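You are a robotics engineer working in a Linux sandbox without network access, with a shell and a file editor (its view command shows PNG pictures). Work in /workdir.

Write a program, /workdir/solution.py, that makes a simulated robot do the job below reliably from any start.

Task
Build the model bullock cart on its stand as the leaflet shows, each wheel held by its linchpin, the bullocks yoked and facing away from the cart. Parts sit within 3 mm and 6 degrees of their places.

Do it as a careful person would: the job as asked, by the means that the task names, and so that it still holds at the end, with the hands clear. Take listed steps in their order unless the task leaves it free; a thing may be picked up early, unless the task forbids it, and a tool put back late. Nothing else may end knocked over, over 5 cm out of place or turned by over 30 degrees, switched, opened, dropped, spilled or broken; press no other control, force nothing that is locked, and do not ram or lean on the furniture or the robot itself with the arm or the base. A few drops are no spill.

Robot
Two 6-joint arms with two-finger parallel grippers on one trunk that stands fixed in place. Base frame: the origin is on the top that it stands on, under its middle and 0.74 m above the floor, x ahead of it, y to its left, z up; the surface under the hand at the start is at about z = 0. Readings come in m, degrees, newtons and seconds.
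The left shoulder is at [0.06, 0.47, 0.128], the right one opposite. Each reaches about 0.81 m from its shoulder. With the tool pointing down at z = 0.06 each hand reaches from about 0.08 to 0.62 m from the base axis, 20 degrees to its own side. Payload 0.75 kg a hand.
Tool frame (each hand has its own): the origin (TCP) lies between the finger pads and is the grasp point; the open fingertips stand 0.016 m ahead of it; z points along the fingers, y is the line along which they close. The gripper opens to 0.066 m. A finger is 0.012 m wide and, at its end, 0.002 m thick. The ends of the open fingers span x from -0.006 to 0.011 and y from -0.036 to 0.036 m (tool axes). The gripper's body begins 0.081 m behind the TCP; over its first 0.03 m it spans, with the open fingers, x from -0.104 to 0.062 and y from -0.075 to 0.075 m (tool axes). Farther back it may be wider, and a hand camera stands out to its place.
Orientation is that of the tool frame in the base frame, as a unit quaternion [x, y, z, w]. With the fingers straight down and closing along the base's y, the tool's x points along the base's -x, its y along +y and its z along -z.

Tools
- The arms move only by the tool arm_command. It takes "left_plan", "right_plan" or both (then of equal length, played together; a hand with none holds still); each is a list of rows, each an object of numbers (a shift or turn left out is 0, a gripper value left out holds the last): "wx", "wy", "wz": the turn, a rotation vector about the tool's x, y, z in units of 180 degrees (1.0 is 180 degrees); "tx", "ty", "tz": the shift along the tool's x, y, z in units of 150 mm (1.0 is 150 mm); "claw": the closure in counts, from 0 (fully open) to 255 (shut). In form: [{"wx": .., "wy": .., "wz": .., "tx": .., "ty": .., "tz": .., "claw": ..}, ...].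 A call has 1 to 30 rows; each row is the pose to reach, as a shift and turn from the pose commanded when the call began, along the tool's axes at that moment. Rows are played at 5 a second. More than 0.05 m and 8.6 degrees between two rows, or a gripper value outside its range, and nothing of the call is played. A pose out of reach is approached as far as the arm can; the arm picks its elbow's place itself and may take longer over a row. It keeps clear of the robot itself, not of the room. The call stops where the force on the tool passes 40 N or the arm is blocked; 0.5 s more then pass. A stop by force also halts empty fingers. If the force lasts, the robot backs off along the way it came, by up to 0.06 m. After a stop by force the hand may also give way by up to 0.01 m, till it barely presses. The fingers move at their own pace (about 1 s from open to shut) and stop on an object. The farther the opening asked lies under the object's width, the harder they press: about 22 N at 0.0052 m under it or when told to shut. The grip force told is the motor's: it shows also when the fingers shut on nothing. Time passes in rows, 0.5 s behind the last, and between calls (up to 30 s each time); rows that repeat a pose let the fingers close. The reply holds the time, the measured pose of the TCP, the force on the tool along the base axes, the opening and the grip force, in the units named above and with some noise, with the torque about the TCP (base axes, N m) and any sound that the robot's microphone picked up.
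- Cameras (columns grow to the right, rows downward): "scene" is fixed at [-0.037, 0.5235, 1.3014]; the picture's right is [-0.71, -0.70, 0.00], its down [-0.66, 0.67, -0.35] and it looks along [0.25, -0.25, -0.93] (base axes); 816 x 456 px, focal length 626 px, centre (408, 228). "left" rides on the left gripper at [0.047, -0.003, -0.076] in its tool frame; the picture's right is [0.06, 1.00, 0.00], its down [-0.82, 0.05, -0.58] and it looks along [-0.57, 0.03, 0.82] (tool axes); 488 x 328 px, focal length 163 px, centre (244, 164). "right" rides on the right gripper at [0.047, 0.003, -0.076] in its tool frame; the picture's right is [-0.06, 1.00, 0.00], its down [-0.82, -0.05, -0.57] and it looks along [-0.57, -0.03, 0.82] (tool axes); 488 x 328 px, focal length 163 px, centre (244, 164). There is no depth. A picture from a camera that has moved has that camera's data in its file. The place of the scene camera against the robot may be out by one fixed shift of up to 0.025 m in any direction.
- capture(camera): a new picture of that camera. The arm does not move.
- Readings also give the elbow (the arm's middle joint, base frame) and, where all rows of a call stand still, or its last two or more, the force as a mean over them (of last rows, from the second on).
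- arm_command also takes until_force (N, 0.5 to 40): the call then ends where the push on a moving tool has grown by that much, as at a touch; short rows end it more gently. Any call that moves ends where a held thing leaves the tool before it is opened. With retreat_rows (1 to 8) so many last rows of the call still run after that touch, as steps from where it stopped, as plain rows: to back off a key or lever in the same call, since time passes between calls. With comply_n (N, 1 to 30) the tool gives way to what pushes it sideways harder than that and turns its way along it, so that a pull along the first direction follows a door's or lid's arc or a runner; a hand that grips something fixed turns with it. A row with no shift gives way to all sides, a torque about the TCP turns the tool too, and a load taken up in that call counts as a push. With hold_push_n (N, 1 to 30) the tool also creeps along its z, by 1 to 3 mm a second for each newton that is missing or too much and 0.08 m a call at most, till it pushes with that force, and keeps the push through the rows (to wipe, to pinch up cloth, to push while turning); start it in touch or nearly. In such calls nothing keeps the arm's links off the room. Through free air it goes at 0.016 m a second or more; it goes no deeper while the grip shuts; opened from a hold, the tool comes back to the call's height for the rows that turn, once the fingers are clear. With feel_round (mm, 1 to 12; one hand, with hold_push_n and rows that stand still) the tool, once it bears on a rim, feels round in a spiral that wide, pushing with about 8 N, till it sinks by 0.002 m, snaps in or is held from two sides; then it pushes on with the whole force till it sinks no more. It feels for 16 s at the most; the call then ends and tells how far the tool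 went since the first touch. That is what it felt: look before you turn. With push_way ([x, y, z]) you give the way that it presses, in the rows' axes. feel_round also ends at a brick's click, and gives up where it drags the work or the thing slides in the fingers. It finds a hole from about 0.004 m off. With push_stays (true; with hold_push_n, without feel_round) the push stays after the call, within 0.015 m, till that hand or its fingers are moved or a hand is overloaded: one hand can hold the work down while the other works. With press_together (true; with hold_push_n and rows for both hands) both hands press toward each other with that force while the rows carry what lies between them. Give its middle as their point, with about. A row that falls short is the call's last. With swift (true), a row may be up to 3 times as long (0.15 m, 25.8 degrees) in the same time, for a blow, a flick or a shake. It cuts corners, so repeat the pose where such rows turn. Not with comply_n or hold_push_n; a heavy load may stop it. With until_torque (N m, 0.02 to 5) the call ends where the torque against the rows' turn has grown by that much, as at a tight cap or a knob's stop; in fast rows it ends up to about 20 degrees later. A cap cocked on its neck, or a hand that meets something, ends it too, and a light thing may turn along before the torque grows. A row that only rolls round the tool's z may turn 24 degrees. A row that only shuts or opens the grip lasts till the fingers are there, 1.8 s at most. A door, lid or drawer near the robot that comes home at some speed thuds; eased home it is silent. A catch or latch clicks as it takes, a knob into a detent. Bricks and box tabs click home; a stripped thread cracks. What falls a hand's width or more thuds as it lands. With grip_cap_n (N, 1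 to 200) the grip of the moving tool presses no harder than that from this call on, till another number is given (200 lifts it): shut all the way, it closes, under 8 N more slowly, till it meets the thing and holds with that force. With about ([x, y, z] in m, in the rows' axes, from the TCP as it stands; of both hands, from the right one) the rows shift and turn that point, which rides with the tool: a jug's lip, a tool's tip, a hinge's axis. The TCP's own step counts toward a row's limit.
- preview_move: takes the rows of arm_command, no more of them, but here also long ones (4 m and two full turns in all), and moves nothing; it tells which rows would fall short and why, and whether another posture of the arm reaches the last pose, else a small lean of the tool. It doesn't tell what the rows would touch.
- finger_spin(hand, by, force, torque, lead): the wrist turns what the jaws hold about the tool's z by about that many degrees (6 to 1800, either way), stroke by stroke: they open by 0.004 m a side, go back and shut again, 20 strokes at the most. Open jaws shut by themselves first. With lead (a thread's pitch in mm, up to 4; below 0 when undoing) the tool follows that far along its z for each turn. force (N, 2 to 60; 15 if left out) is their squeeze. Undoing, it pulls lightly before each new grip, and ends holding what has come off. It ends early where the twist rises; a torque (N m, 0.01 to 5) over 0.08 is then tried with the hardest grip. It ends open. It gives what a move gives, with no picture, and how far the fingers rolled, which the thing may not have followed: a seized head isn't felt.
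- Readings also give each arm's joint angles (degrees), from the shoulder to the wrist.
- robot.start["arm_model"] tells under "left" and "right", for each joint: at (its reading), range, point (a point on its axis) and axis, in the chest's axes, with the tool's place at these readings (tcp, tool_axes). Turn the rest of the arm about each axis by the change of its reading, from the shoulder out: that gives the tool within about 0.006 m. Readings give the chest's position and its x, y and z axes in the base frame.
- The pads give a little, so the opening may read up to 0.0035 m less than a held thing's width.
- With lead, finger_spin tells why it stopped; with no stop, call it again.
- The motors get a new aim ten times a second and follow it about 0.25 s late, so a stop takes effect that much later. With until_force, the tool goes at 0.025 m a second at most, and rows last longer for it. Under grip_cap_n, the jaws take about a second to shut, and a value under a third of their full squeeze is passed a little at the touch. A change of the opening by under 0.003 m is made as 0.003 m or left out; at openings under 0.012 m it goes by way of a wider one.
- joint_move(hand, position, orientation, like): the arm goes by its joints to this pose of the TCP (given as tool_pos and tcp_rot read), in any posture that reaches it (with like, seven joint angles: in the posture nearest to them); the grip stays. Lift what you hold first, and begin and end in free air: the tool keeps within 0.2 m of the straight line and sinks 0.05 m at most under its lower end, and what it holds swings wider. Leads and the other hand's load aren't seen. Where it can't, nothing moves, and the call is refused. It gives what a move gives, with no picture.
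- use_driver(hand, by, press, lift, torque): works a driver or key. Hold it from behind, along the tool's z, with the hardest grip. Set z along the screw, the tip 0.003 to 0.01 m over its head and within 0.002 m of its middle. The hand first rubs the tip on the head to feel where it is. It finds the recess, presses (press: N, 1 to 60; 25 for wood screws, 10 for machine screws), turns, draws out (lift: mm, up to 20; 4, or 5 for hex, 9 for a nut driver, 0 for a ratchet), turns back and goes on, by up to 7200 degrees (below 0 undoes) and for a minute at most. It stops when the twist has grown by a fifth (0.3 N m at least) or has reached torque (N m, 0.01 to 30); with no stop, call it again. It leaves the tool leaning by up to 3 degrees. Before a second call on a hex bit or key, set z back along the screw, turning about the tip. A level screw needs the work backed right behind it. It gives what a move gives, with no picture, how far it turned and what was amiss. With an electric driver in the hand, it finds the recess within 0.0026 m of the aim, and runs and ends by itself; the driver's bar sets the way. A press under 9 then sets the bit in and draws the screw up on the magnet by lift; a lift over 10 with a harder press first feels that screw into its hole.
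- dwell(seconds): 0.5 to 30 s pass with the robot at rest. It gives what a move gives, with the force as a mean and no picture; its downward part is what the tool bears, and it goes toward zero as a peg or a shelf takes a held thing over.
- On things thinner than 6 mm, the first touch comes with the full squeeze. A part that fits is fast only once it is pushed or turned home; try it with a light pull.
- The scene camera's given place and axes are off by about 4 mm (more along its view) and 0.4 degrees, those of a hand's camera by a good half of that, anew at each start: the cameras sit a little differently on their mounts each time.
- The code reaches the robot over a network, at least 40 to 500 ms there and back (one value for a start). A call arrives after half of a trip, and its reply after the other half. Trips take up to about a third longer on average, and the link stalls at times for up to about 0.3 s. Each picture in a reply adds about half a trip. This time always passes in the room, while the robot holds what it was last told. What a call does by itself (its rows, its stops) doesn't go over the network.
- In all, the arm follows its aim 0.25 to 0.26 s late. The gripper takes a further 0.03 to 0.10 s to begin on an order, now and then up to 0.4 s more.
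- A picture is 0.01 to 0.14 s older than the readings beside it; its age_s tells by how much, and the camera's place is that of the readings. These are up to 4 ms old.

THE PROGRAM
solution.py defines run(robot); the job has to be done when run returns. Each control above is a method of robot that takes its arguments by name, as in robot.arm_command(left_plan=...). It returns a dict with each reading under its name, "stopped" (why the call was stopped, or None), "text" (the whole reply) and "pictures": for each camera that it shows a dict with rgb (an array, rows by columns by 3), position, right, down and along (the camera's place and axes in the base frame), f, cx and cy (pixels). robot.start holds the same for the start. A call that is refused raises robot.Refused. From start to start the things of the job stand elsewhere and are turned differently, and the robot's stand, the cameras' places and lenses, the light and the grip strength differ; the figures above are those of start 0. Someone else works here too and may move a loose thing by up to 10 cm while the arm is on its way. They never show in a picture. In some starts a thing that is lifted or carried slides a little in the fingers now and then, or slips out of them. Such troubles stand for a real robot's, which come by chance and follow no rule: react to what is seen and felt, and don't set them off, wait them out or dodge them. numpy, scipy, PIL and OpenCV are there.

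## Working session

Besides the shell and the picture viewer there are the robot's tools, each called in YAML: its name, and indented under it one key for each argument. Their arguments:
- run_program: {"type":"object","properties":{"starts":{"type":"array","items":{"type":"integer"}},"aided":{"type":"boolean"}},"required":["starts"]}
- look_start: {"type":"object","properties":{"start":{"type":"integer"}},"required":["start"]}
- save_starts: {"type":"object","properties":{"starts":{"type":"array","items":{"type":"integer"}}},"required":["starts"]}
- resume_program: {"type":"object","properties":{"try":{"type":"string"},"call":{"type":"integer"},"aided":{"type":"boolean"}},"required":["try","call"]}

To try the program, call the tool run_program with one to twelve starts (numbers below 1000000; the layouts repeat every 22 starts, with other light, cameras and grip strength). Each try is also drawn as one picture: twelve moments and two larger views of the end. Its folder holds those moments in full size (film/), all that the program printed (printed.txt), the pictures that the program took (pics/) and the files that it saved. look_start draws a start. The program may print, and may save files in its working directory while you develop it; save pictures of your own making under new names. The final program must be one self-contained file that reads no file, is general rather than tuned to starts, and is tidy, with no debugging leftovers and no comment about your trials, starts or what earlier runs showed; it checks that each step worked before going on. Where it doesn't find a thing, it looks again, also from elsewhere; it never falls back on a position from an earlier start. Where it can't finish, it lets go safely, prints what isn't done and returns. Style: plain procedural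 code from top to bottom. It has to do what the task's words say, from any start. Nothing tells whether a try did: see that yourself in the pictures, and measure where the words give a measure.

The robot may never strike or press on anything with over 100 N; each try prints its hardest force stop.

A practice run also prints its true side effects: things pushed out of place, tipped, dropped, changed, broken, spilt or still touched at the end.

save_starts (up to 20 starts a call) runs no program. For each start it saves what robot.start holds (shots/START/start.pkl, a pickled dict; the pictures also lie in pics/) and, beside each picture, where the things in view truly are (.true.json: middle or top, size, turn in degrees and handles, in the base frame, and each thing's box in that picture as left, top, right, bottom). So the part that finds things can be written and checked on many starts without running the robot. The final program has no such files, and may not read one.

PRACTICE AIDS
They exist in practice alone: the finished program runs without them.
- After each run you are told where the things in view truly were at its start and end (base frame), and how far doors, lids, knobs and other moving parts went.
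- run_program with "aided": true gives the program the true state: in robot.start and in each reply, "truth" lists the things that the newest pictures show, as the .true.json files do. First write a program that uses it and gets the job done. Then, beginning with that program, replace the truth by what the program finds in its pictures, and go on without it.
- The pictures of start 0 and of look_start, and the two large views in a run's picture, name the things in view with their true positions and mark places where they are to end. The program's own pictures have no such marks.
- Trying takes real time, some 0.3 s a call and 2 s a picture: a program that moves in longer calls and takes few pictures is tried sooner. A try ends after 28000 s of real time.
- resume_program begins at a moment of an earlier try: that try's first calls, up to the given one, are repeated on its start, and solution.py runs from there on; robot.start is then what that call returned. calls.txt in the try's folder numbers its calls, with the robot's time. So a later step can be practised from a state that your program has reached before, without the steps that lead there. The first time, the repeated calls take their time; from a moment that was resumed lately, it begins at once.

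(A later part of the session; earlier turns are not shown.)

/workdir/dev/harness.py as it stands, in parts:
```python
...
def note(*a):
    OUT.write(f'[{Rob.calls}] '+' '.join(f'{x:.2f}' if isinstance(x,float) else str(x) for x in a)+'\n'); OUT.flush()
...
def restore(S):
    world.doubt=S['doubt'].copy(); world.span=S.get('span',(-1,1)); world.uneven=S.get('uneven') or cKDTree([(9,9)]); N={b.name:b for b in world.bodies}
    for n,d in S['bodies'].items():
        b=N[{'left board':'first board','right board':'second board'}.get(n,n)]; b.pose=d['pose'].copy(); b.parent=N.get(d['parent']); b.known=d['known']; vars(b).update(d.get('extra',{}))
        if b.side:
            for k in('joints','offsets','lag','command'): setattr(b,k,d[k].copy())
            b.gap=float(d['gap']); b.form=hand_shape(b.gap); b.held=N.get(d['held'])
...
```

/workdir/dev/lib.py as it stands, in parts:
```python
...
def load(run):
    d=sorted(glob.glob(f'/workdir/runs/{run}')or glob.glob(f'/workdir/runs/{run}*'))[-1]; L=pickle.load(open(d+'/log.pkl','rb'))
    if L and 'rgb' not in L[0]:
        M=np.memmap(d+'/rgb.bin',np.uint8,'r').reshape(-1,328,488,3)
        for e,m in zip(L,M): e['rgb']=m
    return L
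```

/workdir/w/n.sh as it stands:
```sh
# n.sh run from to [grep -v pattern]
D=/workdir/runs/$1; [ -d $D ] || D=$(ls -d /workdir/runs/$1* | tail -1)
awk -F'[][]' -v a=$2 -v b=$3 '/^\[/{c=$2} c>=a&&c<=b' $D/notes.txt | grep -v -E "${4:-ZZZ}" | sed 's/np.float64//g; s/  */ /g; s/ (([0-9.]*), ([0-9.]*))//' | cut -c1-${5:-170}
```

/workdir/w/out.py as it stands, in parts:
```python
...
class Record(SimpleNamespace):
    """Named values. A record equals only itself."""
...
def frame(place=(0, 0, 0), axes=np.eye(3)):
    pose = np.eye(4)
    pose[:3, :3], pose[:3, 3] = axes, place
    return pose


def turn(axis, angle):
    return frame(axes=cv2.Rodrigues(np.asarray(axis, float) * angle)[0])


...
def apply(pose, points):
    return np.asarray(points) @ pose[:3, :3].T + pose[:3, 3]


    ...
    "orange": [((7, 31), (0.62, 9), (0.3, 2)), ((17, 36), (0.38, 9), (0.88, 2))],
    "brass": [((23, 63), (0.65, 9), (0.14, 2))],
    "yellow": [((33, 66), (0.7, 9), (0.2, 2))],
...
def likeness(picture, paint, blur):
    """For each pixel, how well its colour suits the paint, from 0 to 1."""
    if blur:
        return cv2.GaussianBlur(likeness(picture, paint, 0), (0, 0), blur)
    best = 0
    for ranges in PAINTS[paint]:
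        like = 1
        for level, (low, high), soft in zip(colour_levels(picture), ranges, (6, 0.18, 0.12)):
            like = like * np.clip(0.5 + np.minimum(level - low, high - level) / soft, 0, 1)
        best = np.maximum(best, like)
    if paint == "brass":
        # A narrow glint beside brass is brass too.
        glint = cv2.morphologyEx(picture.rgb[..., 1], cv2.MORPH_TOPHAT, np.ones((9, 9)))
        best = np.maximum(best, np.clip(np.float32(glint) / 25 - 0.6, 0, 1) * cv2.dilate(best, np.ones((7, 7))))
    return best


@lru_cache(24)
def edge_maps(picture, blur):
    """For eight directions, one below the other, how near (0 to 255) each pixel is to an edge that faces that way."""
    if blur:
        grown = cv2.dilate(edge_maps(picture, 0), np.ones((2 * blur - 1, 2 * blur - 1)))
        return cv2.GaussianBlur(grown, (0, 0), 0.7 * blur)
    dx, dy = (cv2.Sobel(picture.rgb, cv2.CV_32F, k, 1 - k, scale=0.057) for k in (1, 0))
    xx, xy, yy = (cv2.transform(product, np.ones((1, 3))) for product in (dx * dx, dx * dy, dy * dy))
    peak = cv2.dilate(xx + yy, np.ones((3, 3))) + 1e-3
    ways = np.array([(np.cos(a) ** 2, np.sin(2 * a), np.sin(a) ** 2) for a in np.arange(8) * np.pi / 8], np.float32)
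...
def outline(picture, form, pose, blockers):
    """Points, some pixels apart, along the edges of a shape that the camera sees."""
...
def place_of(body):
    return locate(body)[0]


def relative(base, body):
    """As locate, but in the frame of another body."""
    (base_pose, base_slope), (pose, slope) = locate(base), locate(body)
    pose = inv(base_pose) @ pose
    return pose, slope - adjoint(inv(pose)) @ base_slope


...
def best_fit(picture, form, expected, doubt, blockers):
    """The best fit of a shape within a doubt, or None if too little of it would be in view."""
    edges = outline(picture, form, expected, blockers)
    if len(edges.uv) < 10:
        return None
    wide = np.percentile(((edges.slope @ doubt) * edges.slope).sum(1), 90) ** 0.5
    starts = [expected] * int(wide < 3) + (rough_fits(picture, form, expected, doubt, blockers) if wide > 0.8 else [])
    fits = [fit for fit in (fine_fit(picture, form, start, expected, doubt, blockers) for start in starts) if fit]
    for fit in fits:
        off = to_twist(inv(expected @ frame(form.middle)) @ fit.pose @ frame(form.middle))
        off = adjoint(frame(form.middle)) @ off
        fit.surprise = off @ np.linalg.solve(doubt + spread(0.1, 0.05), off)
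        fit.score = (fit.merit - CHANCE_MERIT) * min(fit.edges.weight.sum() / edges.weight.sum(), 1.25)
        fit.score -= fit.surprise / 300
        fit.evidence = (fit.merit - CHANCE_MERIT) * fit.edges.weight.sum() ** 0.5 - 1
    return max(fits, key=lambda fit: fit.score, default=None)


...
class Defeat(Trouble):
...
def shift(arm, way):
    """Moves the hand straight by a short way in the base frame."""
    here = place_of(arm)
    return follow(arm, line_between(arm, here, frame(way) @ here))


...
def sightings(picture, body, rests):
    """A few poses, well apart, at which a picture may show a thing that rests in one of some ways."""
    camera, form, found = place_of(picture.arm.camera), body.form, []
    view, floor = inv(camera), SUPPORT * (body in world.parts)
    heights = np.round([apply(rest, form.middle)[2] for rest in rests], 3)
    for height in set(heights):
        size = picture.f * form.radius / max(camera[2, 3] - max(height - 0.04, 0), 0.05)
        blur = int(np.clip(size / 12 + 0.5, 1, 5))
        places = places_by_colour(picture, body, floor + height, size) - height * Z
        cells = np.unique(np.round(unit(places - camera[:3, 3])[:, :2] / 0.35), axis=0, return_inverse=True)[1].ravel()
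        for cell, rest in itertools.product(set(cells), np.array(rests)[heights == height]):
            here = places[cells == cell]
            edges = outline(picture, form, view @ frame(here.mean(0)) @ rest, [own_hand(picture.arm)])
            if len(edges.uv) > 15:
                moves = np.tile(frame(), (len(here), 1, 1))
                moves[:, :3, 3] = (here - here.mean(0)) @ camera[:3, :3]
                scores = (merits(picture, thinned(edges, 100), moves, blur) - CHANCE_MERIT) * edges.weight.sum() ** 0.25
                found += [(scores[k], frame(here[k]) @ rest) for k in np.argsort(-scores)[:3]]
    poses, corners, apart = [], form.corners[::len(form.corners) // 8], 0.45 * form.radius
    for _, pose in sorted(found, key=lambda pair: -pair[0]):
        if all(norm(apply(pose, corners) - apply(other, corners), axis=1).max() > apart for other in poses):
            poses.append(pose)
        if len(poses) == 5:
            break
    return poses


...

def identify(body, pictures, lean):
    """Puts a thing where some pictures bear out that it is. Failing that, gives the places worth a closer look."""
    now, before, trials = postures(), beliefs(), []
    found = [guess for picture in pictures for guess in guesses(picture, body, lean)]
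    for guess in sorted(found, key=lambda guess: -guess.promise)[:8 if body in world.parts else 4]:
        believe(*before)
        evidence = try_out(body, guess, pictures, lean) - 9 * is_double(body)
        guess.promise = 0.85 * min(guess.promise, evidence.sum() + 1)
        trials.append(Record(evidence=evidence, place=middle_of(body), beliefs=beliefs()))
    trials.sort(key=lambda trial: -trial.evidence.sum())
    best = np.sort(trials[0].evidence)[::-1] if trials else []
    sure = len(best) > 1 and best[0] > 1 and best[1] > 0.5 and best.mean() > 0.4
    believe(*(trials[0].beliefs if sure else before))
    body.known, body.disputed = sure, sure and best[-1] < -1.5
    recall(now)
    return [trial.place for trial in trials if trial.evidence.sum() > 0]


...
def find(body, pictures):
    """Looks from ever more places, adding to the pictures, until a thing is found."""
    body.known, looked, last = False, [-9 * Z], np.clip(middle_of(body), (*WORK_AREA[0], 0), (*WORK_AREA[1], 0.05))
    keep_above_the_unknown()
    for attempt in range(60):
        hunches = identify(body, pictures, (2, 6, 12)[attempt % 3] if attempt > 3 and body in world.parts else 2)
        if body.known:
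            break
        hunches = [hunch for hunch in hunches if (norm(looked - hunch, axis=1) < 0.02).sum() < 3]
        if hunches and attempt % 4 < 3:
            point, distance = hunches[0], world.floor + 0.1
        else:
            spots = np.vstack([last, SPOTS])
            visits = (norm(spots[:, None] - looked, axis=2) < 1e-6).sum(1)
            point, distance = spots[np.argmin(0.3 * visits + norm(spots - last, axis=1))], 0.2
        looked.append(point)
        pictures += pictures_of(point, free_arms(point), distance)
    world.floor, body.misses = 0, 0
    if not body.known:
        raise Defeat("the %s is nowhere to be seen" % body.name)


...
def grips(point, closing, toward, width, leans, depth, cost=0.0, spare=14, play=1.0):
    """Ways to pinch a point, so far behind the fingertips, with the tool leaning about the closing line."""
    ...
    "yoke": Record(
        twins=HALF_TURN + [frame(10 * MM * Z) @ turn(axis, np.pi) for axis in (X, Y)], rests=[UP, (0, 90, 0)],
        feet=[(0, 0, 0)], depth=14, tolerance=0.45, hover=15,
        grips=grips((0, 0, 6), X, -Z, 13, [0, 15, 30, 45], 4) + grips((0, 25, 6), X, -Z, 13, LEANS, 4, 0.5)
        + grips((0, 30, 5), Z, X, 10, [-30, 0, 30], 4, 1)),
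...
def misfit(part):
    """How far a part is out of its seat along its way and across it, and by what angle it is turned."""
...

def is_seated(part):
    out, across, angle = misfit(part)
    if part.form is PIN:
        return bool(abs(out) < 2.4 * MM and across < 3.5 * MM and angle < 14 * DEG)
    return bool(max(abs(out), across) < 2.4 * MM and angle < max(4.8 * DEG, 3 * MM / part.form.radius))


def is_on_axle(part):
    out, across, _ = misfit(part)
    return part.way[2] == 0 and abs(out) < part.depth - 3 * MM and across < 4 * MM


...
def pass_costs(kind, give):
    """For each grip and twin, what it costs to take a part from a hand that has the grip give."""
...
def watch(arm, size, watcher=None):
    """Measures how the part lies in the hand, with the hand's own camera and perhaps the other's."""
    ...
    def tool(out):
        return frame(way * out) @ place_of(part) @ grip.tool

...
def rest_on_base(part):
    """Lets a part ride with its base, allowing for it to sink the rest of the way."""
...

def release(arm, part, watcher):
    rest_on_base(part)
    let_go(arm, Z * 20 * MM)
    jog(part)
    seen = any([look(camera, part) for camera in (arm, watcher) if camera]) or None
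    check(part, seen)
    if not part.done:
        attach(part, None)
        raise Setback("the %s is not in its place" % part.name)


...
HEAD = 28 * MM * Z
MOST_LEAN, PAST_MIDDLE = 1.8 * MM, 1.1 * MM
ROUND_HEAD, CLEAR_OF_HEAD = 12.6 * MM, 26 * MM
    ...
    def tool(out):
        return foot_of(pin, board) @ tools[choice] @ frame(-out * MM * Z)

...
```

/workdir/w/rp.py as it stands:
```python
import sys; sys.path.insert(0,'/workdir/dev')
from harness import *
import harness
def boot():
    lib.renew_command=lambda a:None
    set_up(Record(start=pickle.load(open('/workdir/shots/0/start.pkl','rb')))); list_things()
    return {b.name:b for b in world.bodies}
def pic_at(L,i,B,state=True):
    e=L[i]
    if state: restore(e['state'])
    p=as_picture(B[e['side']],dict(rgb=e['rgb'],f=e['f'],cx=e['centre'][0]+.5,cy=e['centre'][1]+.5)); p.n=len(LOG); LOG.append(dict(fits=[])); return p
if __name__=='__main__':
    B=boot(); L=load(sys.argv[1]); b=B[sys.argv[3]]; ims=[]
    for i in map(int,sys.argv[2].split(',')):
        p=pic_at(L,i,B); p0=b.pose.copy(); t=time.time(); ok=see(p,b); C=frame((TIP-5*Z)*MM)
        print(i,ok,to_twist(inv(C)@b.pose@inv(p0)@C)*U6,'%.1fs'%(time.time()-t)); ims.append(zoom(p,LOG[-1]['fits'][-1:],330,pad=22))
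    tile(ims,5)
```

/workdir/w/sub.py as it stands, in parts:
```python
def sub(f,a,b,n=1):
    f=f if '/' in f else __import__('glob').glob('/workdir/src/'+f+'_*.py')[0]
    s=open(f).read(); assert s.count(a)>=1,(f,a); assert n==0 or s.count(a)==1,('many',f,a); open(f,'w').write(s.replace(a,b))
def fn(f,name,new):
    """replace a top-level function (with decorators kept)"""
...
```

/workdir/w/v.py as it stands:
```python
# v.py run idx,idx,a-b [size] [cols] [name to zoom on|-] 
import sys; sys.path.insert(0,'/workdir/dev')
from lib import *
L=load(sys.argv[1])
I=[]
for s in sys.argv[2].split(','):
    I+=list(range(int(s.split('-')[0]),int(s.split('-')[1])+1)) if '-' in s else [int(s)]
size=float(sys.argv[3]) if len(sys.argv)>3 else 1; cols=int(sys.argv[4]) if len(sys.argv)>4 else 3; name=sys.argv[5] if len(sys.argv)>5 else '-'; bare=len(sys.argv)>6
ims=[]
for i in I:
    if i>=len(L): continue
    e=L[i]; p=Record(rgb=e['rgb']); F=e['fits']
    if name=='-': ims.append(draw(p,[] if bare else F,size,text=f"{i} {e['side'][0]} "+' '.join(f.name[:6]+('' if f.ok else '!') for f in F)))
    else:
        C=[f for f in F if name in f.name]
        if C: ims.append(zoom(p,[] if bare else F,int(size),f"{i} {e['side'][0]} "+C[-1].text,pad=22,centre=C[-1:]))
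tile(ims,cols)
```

```bash
cd /workdir && export OMP_NUM_THREADS=1 && cat w/sub.py && python3 - <<'E'
import sys; sys.path.insert(0,'w')
from sub import *
sub('p3','''    if paint == "brass":
        # A narrow glint beside brass is brass too.
        glint = cv2.morphologyEx(picture.rgb[..., 1], cv2.MORPH_TOPHAT, np.ones((9, 9)))
        best = np.maximum(best, np.clip(np.float32(glint) / 25 - 0.6, 0, 1) * cv2.dilate(best, np.ones((7, 7))))
    return best
''','''    return best


@lru_cache(30)
def dulled(picture):
    """A picture without the narrow white glints on brass, which outshine its edges."""
    light = cv2.LUT(picture.rgb, TO_LIGHT)
    glint = cv2.morphologyEx(light[..., 2], cv2.MORPH_TOPHAT, np.ones((11, 11)))
    glint *= cv2.dilate(likeness(picture, "brass", 0), np.ones((7, 7)))
    light = np.maximum(light - 1.1 * glint[..., None], light * np.float32([0.65, 0.4, 0.05]))
    return Record(**{**vars(picture), "rgb": cv2.convertScaleAbs(light ** (1 / 2.2), alpha=255)})
''')
sub('p3','"brass": [((23, 63), (0.65, 9), (0.14, 2))]','"brass": [((23, 63), (0.68, 9), (0.14, 2))]')
sub('p4','''    edges = outline(picture, form, expected, blockers)
    if len(edges.uv) < 10:
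        return None
''','''    edges = outline(picture, form, expected, blockers)
    if len(edges.uv) < 10:
        return None
    picture = dulled(picture) if form is PIN else picture
''')
sub('p6x','''    view, floor = inv(camera), SUPPORT * (body in world.parts)
''','''    view, floor = inv(camera), SUPPORT * (body in world.parts)
    picture = dulled(picture) if form is PIN else picture
''')
sub('p6x','def identify(body, pictures, lean):','def identify(body, pictures, lean, enough=1.0):')
sub('p6x','sure = len(best) > 1 and best[0] > 1 and best[1] > 0.5 and best.mean() > 0.4','sure = len(best) > 1 and min(best[0], best[1] / 0.5, best.mean() / 0.4) > enough')
sub('p6x','''        hunches = identify(body, pictures, (2, 6, 12)[attempt % 3] if attempt > 3 and body in world.parts else 2)
''','''        lean = (2, 6, 12)[attempt % 3] if attempt > 3 and body in world.parts else 2
        hunches = identify(body, pictures, lean, np.clip(1.3 - attempt / 25, 0.3, 1))
''')
E
time python3 w/d2.py 20 097_start47 097_start44 097_start49 097_start50; python3 w/d2.py 30 097_start47
```

```text
def sub(f,a,b,n=1):
    f=f if '/' in f else __import__('glob').glob('/workdir/src/'+f+'_*.py')[0]
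    s=open(f).read(); assert s.count(a)>=1,(f,a); assert n==0 or s.count(a)==1,('many',f,a); open(f,'w').write(s.replace(a,b))
def fn(f,name,new):
    """replace a top-level function (with decorators kept)"""
    import re
    f=__import__('glob').glob('/workdir/src/'+f+'_*.py')[0]; s=open(f).read()
    m=re.search(r'^def '+name+r'\(.*?(?=\n\n\n|\n\Z|\Z)',s,re.S|re.M); assert m,name
    if new.strip(): s=s[:m.start()]+new.strip('\n')+s[m.end():]
    else: s=s[:m.start()].rstrip('\n')+s[m.end():]
    open(f,'w').write(s)
start47 doll False err -1.0 3s [1.2] hunch [12, 7, 2, 947]
start47 left linchpin False err -1.0 5s [ 0.82  0.52  0.51 -0.25] hunch [0, 0, 770]
start47 right linchpin False err -1.0 5s [0.82 0.61 0.49 0.09] hunch [0, 0, 770]
start44 left linchpin True err 1.9 9s [2.68 1.58 1.45] hunch [1, 1, 4, 4, 774]
start44 right linchpin True err 3.9 9s [1.6  0.83] hunch [3, 4, 774]
start49 left linchpin True err 1.2 8s [2.01 1.72 1.69] hunch [1, 1, 1]
start49 right linchpin False err -1.0 7s [0.81 0.57] hunch [4, 808]
start50 left linchpin True err 7.7 8s [2.28 1.19] hunch [7, 8, 6, 5, 816]
start50 right linchpin True err 6.5 8s [1.56 0.76] hunch [6, 5, 816]
Still running in the background as job /tmp/bash_jobs.1000/1edb1dbfc6be (pid 16642).
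real	8m40.014s
user	8m41.793s
sys	0m3.029s
```

```bash
cd /workdir && export OMP_NUM_THREADS=1 && python3 w/fin.py 097; grep -n "doll done" runs/097_start50/notes.txt; sh w/n.sh 097_start50 $(grep "doll done" runs/097_start50/notes.txt | head -1 | sed 's/\[\([0-9]*\).*/\1/') 9999 'settle|views' | head -70
```

```text
097_start44 whee 0.5/0/0 whee 0.9/0/3 linc 0.6/3/0 linc 0.9/2/0 bull 1.0/0/0 bull 0.6/0/0 bed 1.4/0/1 rail 0.7/0/2 rail 0.9/0/1 doll 2.0/0/0 yoke 4.0/0/1!
097_start45 whee 0.5/0/0 whee 1.0/0/0 linc 0.9/5/0 linc 0.5/3/0 bull 1.0/0/0 bull 0.3/0/0 bed 0.6/0/0 rail 0.9/0/0 rail 1.6/0/0 doll 1.2/0/0 yoke 1.3/0/0
097_start46 whee 1.0/0/0 whee 0.5/0/0 linc 1.6/3/0 linc 0.8/4/0 bull 0.6/0/0 bull 1.1/0/0 bed 0.6/0/0 rail 0.7/0/0 rail 0.8/0/0 doll 1.3/0/0 yoke 0.6/0/0
097_start47 whee -- whee -- linc -- linc -- bull -- bull -- bed -- rail -- rail -- doll -- yoke --
097_start48 whee 1.1/0/0 whee 1.6/0/0 linc 0.8/4/0 linc 0.5/6/0! bull 1.1/0/0 bull 0.6/0/0 bed 0.9/0/1 rail 0.7/0/1 rail 0.7/0/1 doll 1.6/0/0 yoke 2.5/0/1
097_start49 whee 1.9/0/1 whee 1.0/0/0 linc 0.6/3/0 linc -- bull -- bull -- bed -- rail -- rail -- doll -- yoke --
097_start50 whee 0.7/0/0 whee 0.7/0/0 linc 1.1/5/0 linc 0.5/3/0 bull 1.4/0/0 bull 1.4/0/0 bed 1.1/0/1 rail 0.5/0/1 rail 1.5/0/1 doll 1.4/0/0 yoke 2.6/90/0!
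097_start51 whee 1.1/0/0 whee 0.7/0/0 linc 2.4/6/0! linc 0.5/3/0 bull 0.7/0/0 bull 0.7/0/0 bed 1.5/0/0 rail 2.0/0/0 rail 1.7/0/1 doll 2.0/0/0 yoke 1.7/0/0
097_start61 whee 0.7/0/0 whee 0.7/0/0 linc 1.5/6/0! linc 1.1/4/0 bull 1.4/0/0 bull 0.0/0/0 bed 1.1/0/1 rail 1.5/0/1 rail 1.1/0/1 doll 1.4/0/0 yoke 3.1/0/1!
097_start74 whee 1.0/0/0 whee 0.9/0/0 linc 0.8/3/0 linc 1.1/6/0! bull 2.3/0/0 bull 0.9/0/0 bed 0.9/0/1 rail 1.0/0/1 rail 0.9/0/0 doll 1.2/0/0 yoke 2.5/0/0
097_start80 whee 1.1/0/0 whee 0.8/0/0 linc 1.2/4/0 linc 0.5/4/0 bull 0.7/0/0 bull 1.5/0/0 bed 1.0/0/1 rail 1.5/0/1 rail 0.9/0/1 doll 1.3/0/0 yoke 3.1/0/1!
097_start87 whee 0.7/0/0 whee 0.7/0/0 linc 1.1/4/0 linc -- bull -- bull -- bed -- rail -- rail -- doll -- yoke --
712:[765] CHECKPOINT 765 doll done real 2579
[765] pic306 r doll n70 s0.95 m0.79 e2.6 x0 
[765] released True [-0.14 0.39 0.9 ] 0.35
[765] CHECKPOINT 765 doll done real 2579
[769] pic307 r yoke n195 s0.89 m0.60 e2.3 x0 WIDE 
[769] plan yoke right w 13.00 [ 0. 0.26 -0.97] 100 4.73 1 [ 0.08 0.24 -0.97]
[772] pic308 r yoke n121 s0.96 m0.76 e3.5 x10 
[774] pic309 r yoke n122 s0.97 m0.80 e4.0 x2 
[776] pic310 r yoke n128 s0.93 m0.81 e4.2 x2 
[776] at grip [-0.15 -0.02 0.63 0.38 0.28 -0.09]
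[777] gap 12.00 13.00
[779] pic311 r yoke n116 s0.95 m0.81 e4.0 x7 
[779] lifted [-0.37 0.15 0.72 -0.09 1.18 -0.38] 12.00
[779] CHECKPOINT 779 yoke real 2613
[779] held inf 3.93
[781] pic312 r yoke n112 s0.92 m0.78 e3.6 x0 
[783] pic313 l yoke n153 s0.86 m0.77 e4.0 x38 
[786] pic314 l yoke n132 s0.88 m0.81 e4.5 x24 
[788] pic315 l yoke n169 s0.91 m0.84 e5.5 x1 
[790] pic316 l yoke n188 s0.88 m0.81 e5.6 x1 
[790] at grip [ 0.13 0.01 0.17 -0.17 -0.08 -0.03]
[791] gap 12.50 13.00
[794] pic317 r yoke n146 s0.97 m0.84 e4.4 x3 
[795] pic318 l yoke n189 s0.96 m0.81 e5.3 x10 
[795] passed [-0.35 -0.16 -1.29 0.66 0.19 -0.01] 12.50
[795] CHECKPOINT 795 yoke real 2637
[795] held 0.86 6.88
[795] seat left 0.86 [-0.01 0.01 -1. ]
[799] pic319 l yoke n199 s0.99 m0.76 e4.7 x0 
[801] pic320 r yoke n69 s0.98 m0.81 e2.5 x1 WIDE 
[801] shown 1 1.21
[803] pic321 r yoke n86 s0.93 m0.76 e2.5 x2 WIDE 
[803] shown 2 1.16
[805] pic322 r yoke n106 s0.95 m0.75 e2.8 x3 
[805] shown 3 0.75
[807] pic323 r yoke n123 s0.99 m0.89 e4.3 x1 
[807] shown 4 0.60
[811] pic324 l yoke n180 s0.96 m0.82 e5.3 x5 
[812] CHECKPOINT 812 standoff real 2679
[813] pic325 r bed n136 s0.90 m0.83 e4.0 x1 WIDE 
[813] pic325 r yoke n81 s1.00 m0.75 e2.5 x1 WIDE 
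[814] pic326 l yoke n187 s0.99 m0.85 e5.7 x3 
[814] aim 1.01 doubt 0.27 0.41 [30.42 1.09 0.73]
[816] pic327 r yoke n82 s0.97 m0.81 e3.1 x0 
[817] pic328 l yoke n183 s0.96 m0.80 e5.1 x0 
[817] aim 0.59 doubt 0.21 0.27 [22.69 0.69 1.62]
[819] pic329 r yoke n106 s0.96 m0.76 e2.8 x0 
[820] pic330 l yoke n188 s0.98 m0.81 e5.3 x1 
[820] entered [10.57 0.23 0.68] hand [ 0.14 0.17 -10.56 0.64 0.23 0. ]
[822] pic331 r yoke n102 s0.98 m0.79 e3.0 x0 
[823] pic332 l yoke n178 s1.00 m0.89 e6.0 x0 
[823] entered [-0.11 0.7 0.37] hand [-0.02 0.78 0.13 0.28 0.1 -0.22]
[827] pic333 l yoke n214 s1.00 m0.79 e4.7 x0 
[828] pic334 r yoke n115 s0.97 m0.72 e2.5 x1 
[828] released True [0.09 1.06 0.49] 0.28
[828] CHECKPOINT 828 yoke done real 2698
[832] inspected True [0.04 0.49 0.23] 0.70
[834] inspected True [0.12 0.74 0.19] 0.61
[836] inspected True [0.67 0.83 0.11] 0.58
[838] inspected True [-0.48 0.82 4.56] 0.55
[838] nudge 0 0.99 [ 0. -0.17 -0.98] False
[841] lean [ 1.4 -0.03 0.01] 0.70 TRUE 5 [0.387, 0.087, 0.068]
[844] inspected True [-0.87 0.62 3.47] 0.46
[844] nudge 0 0.52 [ 0. 0.34 -0.94] False
[848] lean [ 1.12 -0.07 -0.22] 0.60 TRUE 3 [0.387, 0.206, 0.068]
[851] inspected True [0.43 0.31 0.11] 0.52
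[853] inspected True [-0.37 0.71 0.55] 0.54
[855] inspected True [0.16 1.08 1.07] 0.53
[857] inspected True [-0.23 0.54 0.98] 0.53
[859] inspected True [-0.33 0.11 0.68] 0.55
[861] inspected True [-0.11 0.32 1.64] 0.79
```

```bash
cd /workdir && export OMP_NUM_THREADS=1 && python3 - <<'E'
import sys; sys.path.insert(0,'/workdir/w')
from rp import *
for run in ('097_start50','097_start44'):
  L=load(run); prev=None
  for i,e in enumerate(L):
    for t in e['truth'] or []:
        if 'yoke' in t['name']:
            k={k:v for k,v in t.items() if k not in('name',)}
            if k!=prev and (i>len(L)-22 or prev is None): print(i,e['call'],k)
            prev=k
E
python3 w/v.py 097_start50 307,319,323,331,333,334 330 3 yoke x; ls runs/097_start50 | grep -v cp | head; ls runs/097_start50/film | tail -3
```

```text
0 4 {'centre': [0.245, -0.167, 0.027], 'size': [0.1, 0.013, 0.01], 'yaw': -88.0, 'tilt': 0, 'foot_top_z': [0.022, 0.032]}
331 822 {'centre': [0.226, 0.148, 0.084], 'size': [0.1, 0.013, 0.01], 'yaw': 89.0, 'tilt': 180, 'foot_top_z': [0.079, 0.089]}
333 827 {'centre': [0.226, 0.148, 0.085], 'size': [0.1, 0.013, 0.01], 'yaw': 90.0, 'tilt': 180, 'foot_top_z': [0.08, 0.09]}
0 4 {'centre': [0.266, -0.088, 0.027], 'size': [0.1, 0.013, 0.01], 'yaw': -91.0, 'tilt': 0, 'foot_top_z': [0.022, 0.032]}
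265 667 {'centre': [0.232, 0.196, 0.085], 'size': [0.1, 0.013, 0.01], 'yaw': 93.0, 'tilt': 0, 'foot_top_z': [0.08, 0.09]}
calls.txt
film
film.png
log.pkl
notes.txt
pics
printed.txt
rgb.bin
solution.py
09_1199s.png
10_1483s.png
11_1731s.png
```

View /workdir/w/a.png

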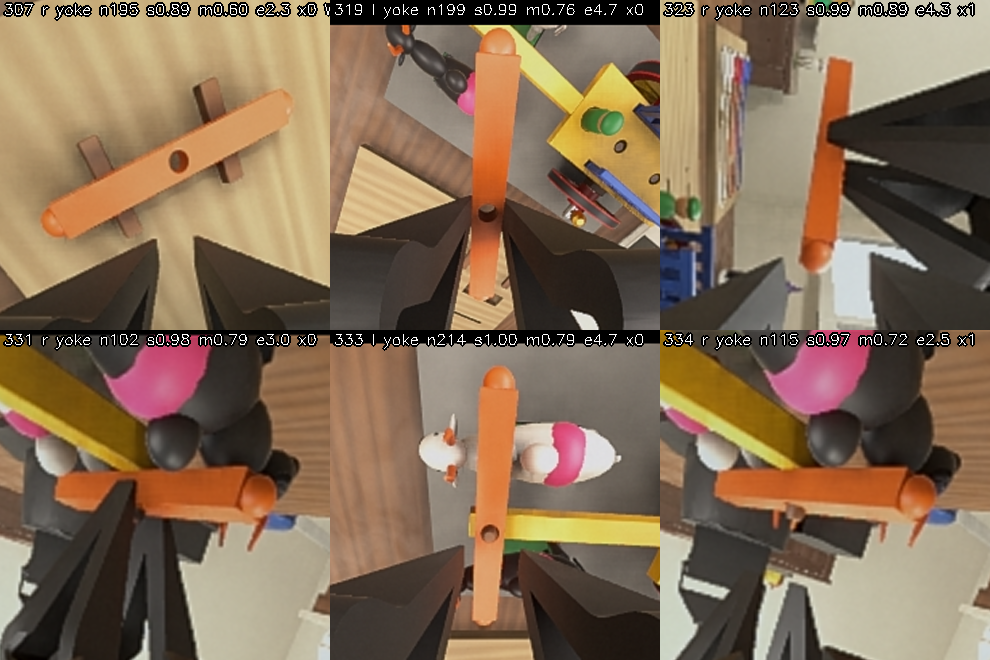

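```bash
cd /workdir && export OMP_NUM_THREADS=1 && python3 - <<'E'
import sys,re; sys.path.insert(0,'/workdir/w')
from rp import *
B=boot()
for d in sorted(glob.glob('runs/09[57]*')):
    C=sorted(glob.glob(d+'/cp*.pkl'),key=lambda s:int(re.findall(r'cp(\d+)',s)[0]))
    L=pickle.load(open(d+'/log.pkl','rb')); out=[]; seen=set()
    for c in C:
        restore(pickle.load(open(c,'rb')))
        for n in ('bed','right rail','doll','yoke'):
            if B[n].done and n not in seen:
                seen.add(n); P=relative(world.stand,world.bed)[0]; out.append('%s tip %s'%(n[-4:],np.round(apply(P,(.0976,0,0))[:2]/MM-(97.6,0),1)))
    restore(L[-1]['state'])
    if B['yoke'].done:
        print(d[5:],' '.join(out),'END yoke',np.round(apply(relative(world.stand,B['yoke'])[0],YOKE.middle)/MM-(97.6,0,85),1),'doll',np.round(relative(world.stand,B['doll'])[0][:2,3]/MM-(-14,0),1))
R=[]
for f in glob.glob('runs/0[3-9]*/notes.txt'):
    for l in open(f):
        m=re.search(r'lean \[ *(\S+) +(\S+) +(\S+) *\] (\S+) TRUE (\d+)',l)
        if m: R.append([float(x) for x in m.groups()])
R=np.array(R); print(len(R))
for t in range(0,11):
    r=abs(R[R[:,4]==t,0])
    if len(r): print(t,len(r),np.percentile(r,[0,10,50,90,100]))
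E
```

```text
095_start23 bed tip [-0.1 -0.2] rail tip [-0.3 -0.6] doll tip [-0.5  0.4] yoke tip [ 0.2 -0.8] END yoke [ 0.  -0.5 -0.2] doll [ 0.2 -0.9]
095_start52 bed tip [ 0.2 -0.7] rail tip [-0.6  1.5] doll tip [-0.4  3. ] yoke tip [-0.6  2.8] END yoke [-1.1  2.7  0.3] doll [-0.1  1.2]
095_start58 bed tip [-0.1  0.1] rail tip [-0.2 -1.3] doll tip [-0.2 -1.6] yoke tip [-0.4 -0.8] END yoke [-0.5 -0.5  0.1] doll [ 0.4 -1.2]
097_start44 bed tip [0.1 0.1] rail tip [-0.4 -1.2] doll tip [-0.3 -4. ] yoke tip [-0.4 -4.3] END yoke [-1.2 -4.3  0.5] doll [-0.3 -1.8]
097_start45 bed tip [-0.5  0.5] rail tip [-0.5  0.9] doll tip [-0.6  0.7] yoke tip [-0.7 -0.4] END yoke [-0.9 -0.6  0.2] doll [-0.6 -0.3]
097_start46 bed tip [ 0.2 -0.9] rail tip [-0.7  0.1] doll tip [-0.7 -0.3] yoke tip [-0.8  0.1] END yoke [-1.1  0.7 -0.4] doll [-1.9 -0.1]
097_start48 bed tip [-0.8  0.8] rail tip [-0.3  1.4] doll tip [-0.5 -2. ] yoke tip [-0.5 -3. ] END yoke [-0.  -3.1 -0.2] doll [-0.7 -0.6]
097_start50 bed tip [-0.5  0.2] rail tip [-0.7  0.4] doll tip [-0.4 -3.1] yoke tip [-0.2 -3.1] END yoke [-1.1 -2.9 -0.1] doll [-0.6  0.3]
097_start51 bed tip [-0.2  0.4] rail tip [-0.8 -1.2] doll tip [-0.6 -0.6] yoke tip [-0.6  0.3] END yoke [-1.4  0.2  0.2] doll [-1.  0.]
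097_start61 bed tip [-0.   0.1] rail tip [-0.4 -0.4] doll tip [-0.4  2.3] yoke tip [-0.7  2.6] END yoke [-0.8  2.9  0.1] doll [-0.6  1.5]
097_start74 bed tip [-0.4  0. ] rail tip [-0.3 -0. ] doll tip [ 0.1 -1.2] yoke tip [-0.  -0.9] END yoke [-0.6 -1.1  0.1] doll [ 0.3 -1. ]
097_start80 bed tip [-0.1  0.1] rail tip [-0.7  2.8] doll tip [-0.7  1.1] yoke tip [-0.6  2.1] END yoke [-1.6  2.2  0.1] doll [-0.   1.9]
206
1 1 [0.63 0.63 0.63 0.63 0.63]
2 8 [0.07 0.2  0.4  0.57 0.57]
3 40 [0.15 0.43 0.64 0.97 1.31]
4 33 [0.66 0.76 1.02 1.25 1.4 ]
5 28 [0.63 1.27 1.41 1.8  2.19]
6 17 [1.48 1.57 1.88 2.09 2.17]
7 5 [2.06 2.09 2.19 2.36 2.41]
8 74 [2.08 2.42 2.59 2.78 3.2 ]
```

```bash
cd /workdir && export OMP_NUM_THREADS=1 && python3 - <<'E'
import sys; sys.path.insert(0,'w')
from sub import *
sub('p7','''        twins=HALF_TURN + [frame(10 * MM * Z) @ turn(axis, np.pi) for axis in (X, Y)], rests=[UP, (0, 90, 0)],
        feet=[(0, 0, 0)], depth=14, tolerance=0.45, hover=15,
''','''        twins=HALF_TURN, rests=[UP, (0, 90, 0)], feet=[(0, 0, 0)], depth=14, tolerance=0.45, hover=15,
''')
sub('p8x','MOST_LEAN, PAST_MIDDLE = 1.8 * MM','MOST_LEAN, PAST_MIDDLE = 1.45 * MM')
fn('p7','is_seated','''
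def off_centre(part):
    """How far to the cart's left the yoke is: the bed's play on its pegs lets the pole swing."""
    return apply(relative(world.stand, part)[0], part.form.middle)[1] * (part.form is YOKE)


def is_seated(part):
    out, across, angle = misfit(part)
    if part.form is PIN:
        return bool(abs(out) < 2.4 * MM and across < 3.5 * MM and angle < 14 * DEG)
    off = max(abs(out), across, 1.2 * abs(off_centre(part)))
    return bool(off < 2.4 * MM and angle < max(4.8 * DEG, 3 * MM / part.form.radius))
''')
fn('p7','is_on_axle','''
def is_threaded(part):
    """Whether a wheel is on its axle or the yoke on its peg, though not quite in place."""
    out, across, _ = misfit(part)
    return part.form in (WHEEL, YOKE) and abs(out) < part.depth - 3 * MM and across < 4 * MM
''')
sub('p8','is_on_axle','is_threaded')
sub('p8','''def release(arm, part, watcher):
    rest_on_base(part)
''','''def release(arm, part, watcher):
    for _ in range(5):
        note("off centre", off_centre(part) / MM)
        if abs(off_centre(part)) < 0.8 * MM:
            break
        shift(arm, -0.9 * off_centre(part) * place_of(world.stand)[:3, 1])
        jog(part)
        watch(arm, 0.2, watcher)
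    rest_on_base(part)
''')
E
python3 - <<'E'
import sys; sys.path.insert(0,'/workdir/w')
from rp import *
B=boot(); K=KINDS['yoke']
print([ (np.round(g.tool[:3,3]/MM),np.round(g.tool[:3,2],1)) for g in K.grips[::2]])
print(np.round([pass_costs(K,g).min(1)[::2] for g in K.grips[::2]],1))
E
grep -H "doll done" runs/097_start{44,50,48,61}/notes.txt; cat /tmp/bash_jobs.1000/1edb1dbfc6be/stdout | tail -3
```

```text
[(array([ 0., -4., 18.]), array([ 0.,  0., -1.])), (array([ 0., -7., 16.]), array([ 0. ,  0.3, -1. ])), (array([ 0., -9., 14.]), array([ 0. ,  0.5, -0.9])), (array([  0., -11.,  12.]), array([ 0. ,  0.7, -0.7])), (array([ 0., 33., 15.]), array([ 0. , -0.9, -0.5])), (array([ 0., 31., 17.]), array([ 0. , -0.7, -0.7])), (array([ 0., 28., 18.]), array([ 0. , -0.5, -0.9])), (array([ 0., 24., 18.]), array([ 0. , -0.3, -1. ])), (array([ 0., 21., 18.]), array([ 0.,  0., -1.])), (array([ 0., 18., 16.]), array([ 0. ,  0.3, -1. ])), (array([ 0., 16., 14.]), array([ 0. ,  0.5, -0.9])), (array([ 0., 14., 12.]), array([ 0. ,  0.7, -0.7])), (array([ 0., 13.,  9.]), array([ 0. ,  0.9, -0.5])), (array([-12.,  33.,   5.]), array([ 0.9, -0.5,  0. ])), (array([-12.,  26.,   5.]), array([1., 0., 0.])), (array([-8., 21.,  5.]), array([0.9, 0.5, 0. ]))]
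[[inf inf inf inf 3.2 inf inf inf inf inf inf inf inf 3.6 inf inf]
 [inf inf inf inf 3.1 3.3 inf inf inf inf inf inf inf 3.5 inf inf]
 [inf inf inf inf 3.1 3.1 inf inf inf inf inf inf inf 3.5 3.6 inf]
 [inf inf inf inf 3.  3.1 3.1 inf inf inf inf inf inf 3.6 3.6 inf]
 [inf 2.6 2.6 2.5 3.1 3.  3.1 inf inf inf inf inf inf 3.6 3.6 inf]
 [inf inf 2.6 2.6 3.  3.1 inf inf inf inf inf inf inf 3.6 3.6 inf]
 [inf inf inf 2.6 3.1 inf inf inf inf inf inf inf inf 3.5 3.6 inf]
 [inf inf inf inf inf inf inf inf inf inf inf inf inf 3.5 3.6 inf]
 [inf inf inf inf inf inf inf inf inf inf inf inf inf 3.6 inf inf]
 [inf inf inf inf inf inf inf inf inf inf inf inf inf 3.6 inf inf]
 [inf inf inf inf inf inf inf inf inf inf inf inf inf inf inf inf]
 [inf inf inf inf inf inf inf inf inf inf inf inf inf inf inf inf]
 [inf inf inf inf inf inf inf inf inf inf inf inf inf inf inf inf]
 [2.6 2.5 2.5 2.6 3.1 3.1 3.  3.  3.1 3.1 inf inf inf 3.7 3.7 3.6]
 [inf 2.6 2.6 2.6 3.1 3.1 3.1 3.1 inf inf inf inf inf 3.7 3.7 3.7]
 [inf inf inf inf inf inf inf inf inf inf inf inf inf 3.6 3.7 3.7]]
runs/097_start44/notes.txt:[620] CHECKPOINT 620 doll done real 2377
runs/097_start50/notes.txt:[765] CHECKPOINT 765 doll done real 2579
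runs/097_start48/notes.txt:[855] CHECKPOINT 855 doll done real 2683
runs/097_start61/notes.txt:[917] CHECKPOINT 917 doll done real 2881
start49 right linchpin False err -1.0 7s [0.81 0.57] hunch [4, 808]
start50 left linchpin True err 7.7 8s [2.28 1.19] hunch [7, 8, 6, 5, 816]
start50 right linchpin True err 6.5 8s [1.56 0.76] hunch [6, 5, 816]
```

```bash
cd /workdir && export OMP_NUM_THREADS=1 && grep -n "left linchpin done" runs/097_start49/notes.txt; sh w/n.sh 097_start49 300 470 'settle|views|aim|lean|shown|entered' | awk '/left linchpin done/{p=1} p' | head -70
```

```text
248:[339] CHECKPOINT 339 left linchpin done real 1782
[339] CHECKPOINT 339 left linchpin done real 1782
[341] pic117 l right linchpin n76 s0.78 m0.68 e2.0 x1 
[341] plan right linchpin left w 37.00 [ 0.65 -0.76 -0.01] 3 13.52 2 [-0.12 -0.64 -0.76]
[344] pic118 l right linchpin n61 s0.71 m0.62 e1.4 x1 
[346] pic119 l right linchpin n73 s0.74 m0.63 e1.6 x0 
[352] pic120 l right linchpin n85 s0.72 m0.61 e1.6 x0 
[358] pic121 l right linchpin n86 s0.73 m0.60 e1.6 x1 
[360] pic122 l right linchpin n91 s0.76 m0.62 e1.7 x1 
[360] at grip [ 0.65 0.08 -0.65 -0.04 -0.27 -0.91]
[361] gap 22.80 37.00
[363] the fingers missed the right linchpin
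[363] CHECKPOINT 363 right linchpin real 1832
[365] pic123 l right linchpin n54 s0.65 m0.64 e1.4 x11 WIDE 
[365] plan right linchpin left w 37.00 [ 0.76 -0.65 -0.05] 2 14.01 2 [-0.14 -0.75 -0.65]
[368] pic124 l right linchpin n106 s0.87 m0.64 e1.9 x1 
[372] pic125 l right linchpin n90 s0.75 m0.56 e1.2 x0 
[374] pic126 l right linchpin n97 s0.84 m0.61 e1.6 x1 
[374] at grip [ 0.62 -0.44 -0.3 -0.38 -0.81 -0.08]
[375] gap 23.00 37.00
[377] the fingers missed the right linchpin
[377] CHECKPOINT 377 right linchpin real 1857
[379] pic127 l right linchpin n84 s0.82 m0.65 e1.9 x19 
[379] no way to take the right linchpin
[381] inspected True [1.04 0.73 0.32] 0.60
[383] inspected True [1.09 0.69 0.34] 0.46
[385] inspected True [-0.13 0.9 0.18] 0.62
[387] inspected True [-0.08 1.15 0.14] 0.39
[389] inspected True [-0.75 0.2 1.54] 0.50
[389] nudge 0 1.14 [ 0. -0.34 -0.94] False
[393] review ['right linchpin', 'white bullock', 'black bullock', 'bed', 'left rail', 'right rail', 'doll', 'yoke']
[393] CHECKPOINT 393 right linchpin real 1900
[395] pic134 l right linchpin n56 s0.68 m0.64 e1.5 x1 
[395] no way to take the right linchpin
[395] CHECKPOINT 395 right linchpin real 1917
[397] pic135 l right linchpin n75 s0.74 m0.67 e2.1 x1 
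[397] no way to take the right linchpin
[397] CHECKPOINT 397 right linchpin real 1932
[399] pic136 l right linchpin n84 s0.79 m0.72 e2.6 x0 
[399] no way to take the right linchpin
[447] identify stand True [7.71 7.42 7.36 7.18 6.48 6.09 5.71 5.52 3.62 3.38] [342.4 164.85 38.85]
[447] identify first board True [8.76 7.63 6.59 6.35 4.42 3.69 2.65 2.08] [354.96 396.75 6.63]
[447] identify second board True [5.38 4.6 4.14 4.1 3.4 3.36 3.3 2.67 2.5 2.08] [ 289.59 -109.68 6.92]
[447] identify bed True [9.94 8.84 7.94 5.04 4.28] [279.92 -30.32 34.52]
[447] identify white bullock True [2.45 2.38 1.5 1.39] [407.59 316.56 46.22]
[447] identify black bullock True [ 3.23 3.1 1.66 -0.17 -0.31] [357.87 -82.86 47.1 ]
[447] identify yoke True [ 3.58 2.25 2.04 -0.22 -0.36] [ 219.06 -173.09 27.3 ]
[447] identify left rail True [3.73 3.06 2.42 2.04 1.52] [ 366.51 -143.26 20.87]
[447] identify right rail True [3.61 3.35 1.98 1.97 1.22] [ 376.53 -198.68 22.33]
[447] identify doll True [2.8 2.59 2.06 1.72 1.59] [401.93 539.49 18.41]
[447] identify right linchpin True [2.56 1.37 1.14] [271.59 531.42 4.22]
[449] inspected True [0.89 0.72 0.42] 0.59
[451] pic160 l second board n59 s0.93 m0.80 e2.0 x1 WIDE 
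[451] inspected True [-0.15 1.05 0.2 ] 0.59
[453] inspected True [-0.77 0.31 1.85] 0.61
[455] pic162 l first board n36 s0.76 m0.54 e0.0 x0 WIDE 
[455] inspected True [-0.84 0.3 1.99] 0.44
[455] nudge 0 1.07 [ 0. -0.34 -0.94] False
[459] review ['right linchpin', 'white bullock', 'black bullock', 'bed', 'left rail', 'right rail', 'doll', 'yoke']
[459] CHECKPOINT 459 right linchpin real 2393
[461] pic164 l right linchpin n64 s0.78 m0.72 e2.1 x1 
[461] no way to take the right linchpin
[461] CHECKPOINT 461 right linchpin real 2401
[463] pic165 l right linchpin n69 s0.78 m0.74 e2.4 x0 
[463] no way to take the right linchpin
[463] CHECKPOINT 463 right linchpin real 2409
[465] pic166 l right linchpin n73 s0.85 m0.79 e2.8 x0 
[465] no way to take the right linchpin
[467] inspected True [1.06 0.74 0.3 ] 0.72
[469] inspected True [1.01 0.81 0.41] 0.52
```

```bash
cd /workdir && export OMP_NUM_THREADS=1 && grep -E "plan|no way|gap|done" runs/097_start87/notes.txt | cut -c1-150 | tail -32; echo; grep -E "plan.*linch|no way|missed|linchpin done" runs/097_start45/notes.txt | cut -c1-150
```

```text
[906] no way to take the left linchpin
[1000] no way to take the left linchpin
[1114] no way to take the left linchpin
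[1220] no way to take the left linchpin
[1323] no way to take the left linchpin
[1490] no way to take the left linchpin
[1603] no way to take the left linchpin
[1707] no way to take the left linchpin
[1796] no way to take the left linchpin
[1899] no way to take the left linchpin
[1995] no way to take the left linchpin
[2083] plan left linchpin left w 37.00 [-0.25 -0.97 -0.06] 19 12.15 2 [-0.23  0.12 -0.97]
[2092] gap 36.00 37.00
[2109] gap 5.00 5.50
[2127] gap 10.60 11.50
[2187] CHECKPOINT 2187 left linchpin done real 3472
[2279] no way to take the right linchpin
[2369] no way to take the right linchpin
[2482] no way to take the right linchpin
[2589] no way to take the right linchpin
[2681] no way to take the right linchpin
[2786] no way to take the right linchpin
[2926] no way to take the right linchpin
[3028] no way to take the right linchpin
[3136] no way to take the right linchpin
[3250] no way to take the right linchpin
[3353] no way to take the right linchpin
[3457] no way to take the right linchpin
[3601] no way to take the right linchpin
[3726] no way to take the right linchpin
[3822] no way to take the right linchpin
[3933] no way to take the right linchpin

[269] plan left linchpin left w 11.50 [-0.   -0.94 -0.34] 100 6.18 1 [-0.35  0.09 -0.93]
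[310] CHECKPOINT 310 left linchpin done real 1711
[312] no way to take the right linchpin
[314] no way to take the right linchpin
[318] no way to take the right linchpin
[334] no way to take the right linchpin
[336] no way to take the right linchpin
[340] no way to take the right linchpin
[408] plan right linchpin left w 37.00 [ 0.02 -1.    0.02] 67 9.97 1 [-0.02  0.02 -1.  ]
[510] CHECKPOINT 510 right linchpin done real 2517
```

```bash
cd /workdir && export OMP_NUM_THREADS=1 && cat > w/tp.py <<'E'
# tp.py run name: how the truth of things changes
import sys; sys.path.insert(0,'/workdir/w')
from rp import *
L=load(sys.argv[1]); seen=[]
for i,e in enumerate(L):
    for t in e['truth'] or []:
        if any(n in t['name'] for n in sys.argv[2:]) and t['centre'][2]<.05:
            k=(t['name'],np.array(t['centre']),t['yaw'],t['tilt'])
            if not any(k[0]==s[0] and norm(k[1]-s[1])<.002 and abs(k[2]-s[2])<6 for s in seen[-6:]): seen.append(k); print(i,e['call'],k[0][-8:],k[1]*1e3,k[2],k[3])
E
for r in 49 45 87; do echo $r; python3 w/tp.py 097_start$r linchpin "wheel board" | tail -12; done; python3 w/v.py 097_start49 117,122,126,127,164,165 1 3 - x
```

```text
49
0 4 linchpin [247. 537.   6.] -101.0 90
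0 4 linchpin [174. 415.   6.] 142.0 90
0 4 el board [345. 400.   7.] -90.0 0
67 203 linchpin [198. 314.   6.] -173.0 90
77 232 linchpin [198. 315.  33.] -173.0 90
123 365 linchpin [254. 535.   6.] -103.0 90
127 379 linchpin [260. 534.   6.] -103.0 90
45
89 208 linchpin [299. 492.  21.] -167.0 34
98 233 linchpin [302. 493.  23.] -165.0 41
99 235 linchpin [303. 493.  25.] -166.0 37
107 248 linchpin [303. 493.  26.] -172.0 31
108 250 linchpin [305. 494.  29.] -174.0 7
108 250 linchpin [194. 403.   6.] -180.0 90
108 250 el board [410. 394.   8.] -101.0 0
109 252 linchpin [304. 494.  33.] -175.0 6
110 254 linchpin [306. 494.  37.] -174.0 8
111 258 linchpin [324. 488.  20.] -103.0 90
121 281 linchpin [324. 490.  47.] -104.0 90
178 418 linchpin [195. 406.  33.] -179.0 90
87
117 278 linchpin [220. 518.  20.] 54.0 25
169 390 linchpin [218. 518.  20.] 56.0 27
169 390 linchpin [193. 476.   6.] -12.0 90
218 501 linchpin [216. 518.  20.] 55.0 27
268 606 linchpin [214. 518.  20.] 55.0 25
281 632 linchpin [214. 518.  20.] 13.0 25
281 632 el board [347. 448.   7.] -90.0 0
291 659 linchpin [214. 518.  20.] 6.0 26
292 661 linchpin [208. 518.  20.] 61.0 3
292 661 linchpin [193. 476.   6.] -12.0 90
298 670 linchpin [160. 530.   6.] 11.0 90
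379 2094 linchpin [192. 476.  33.] -13.0 90
```

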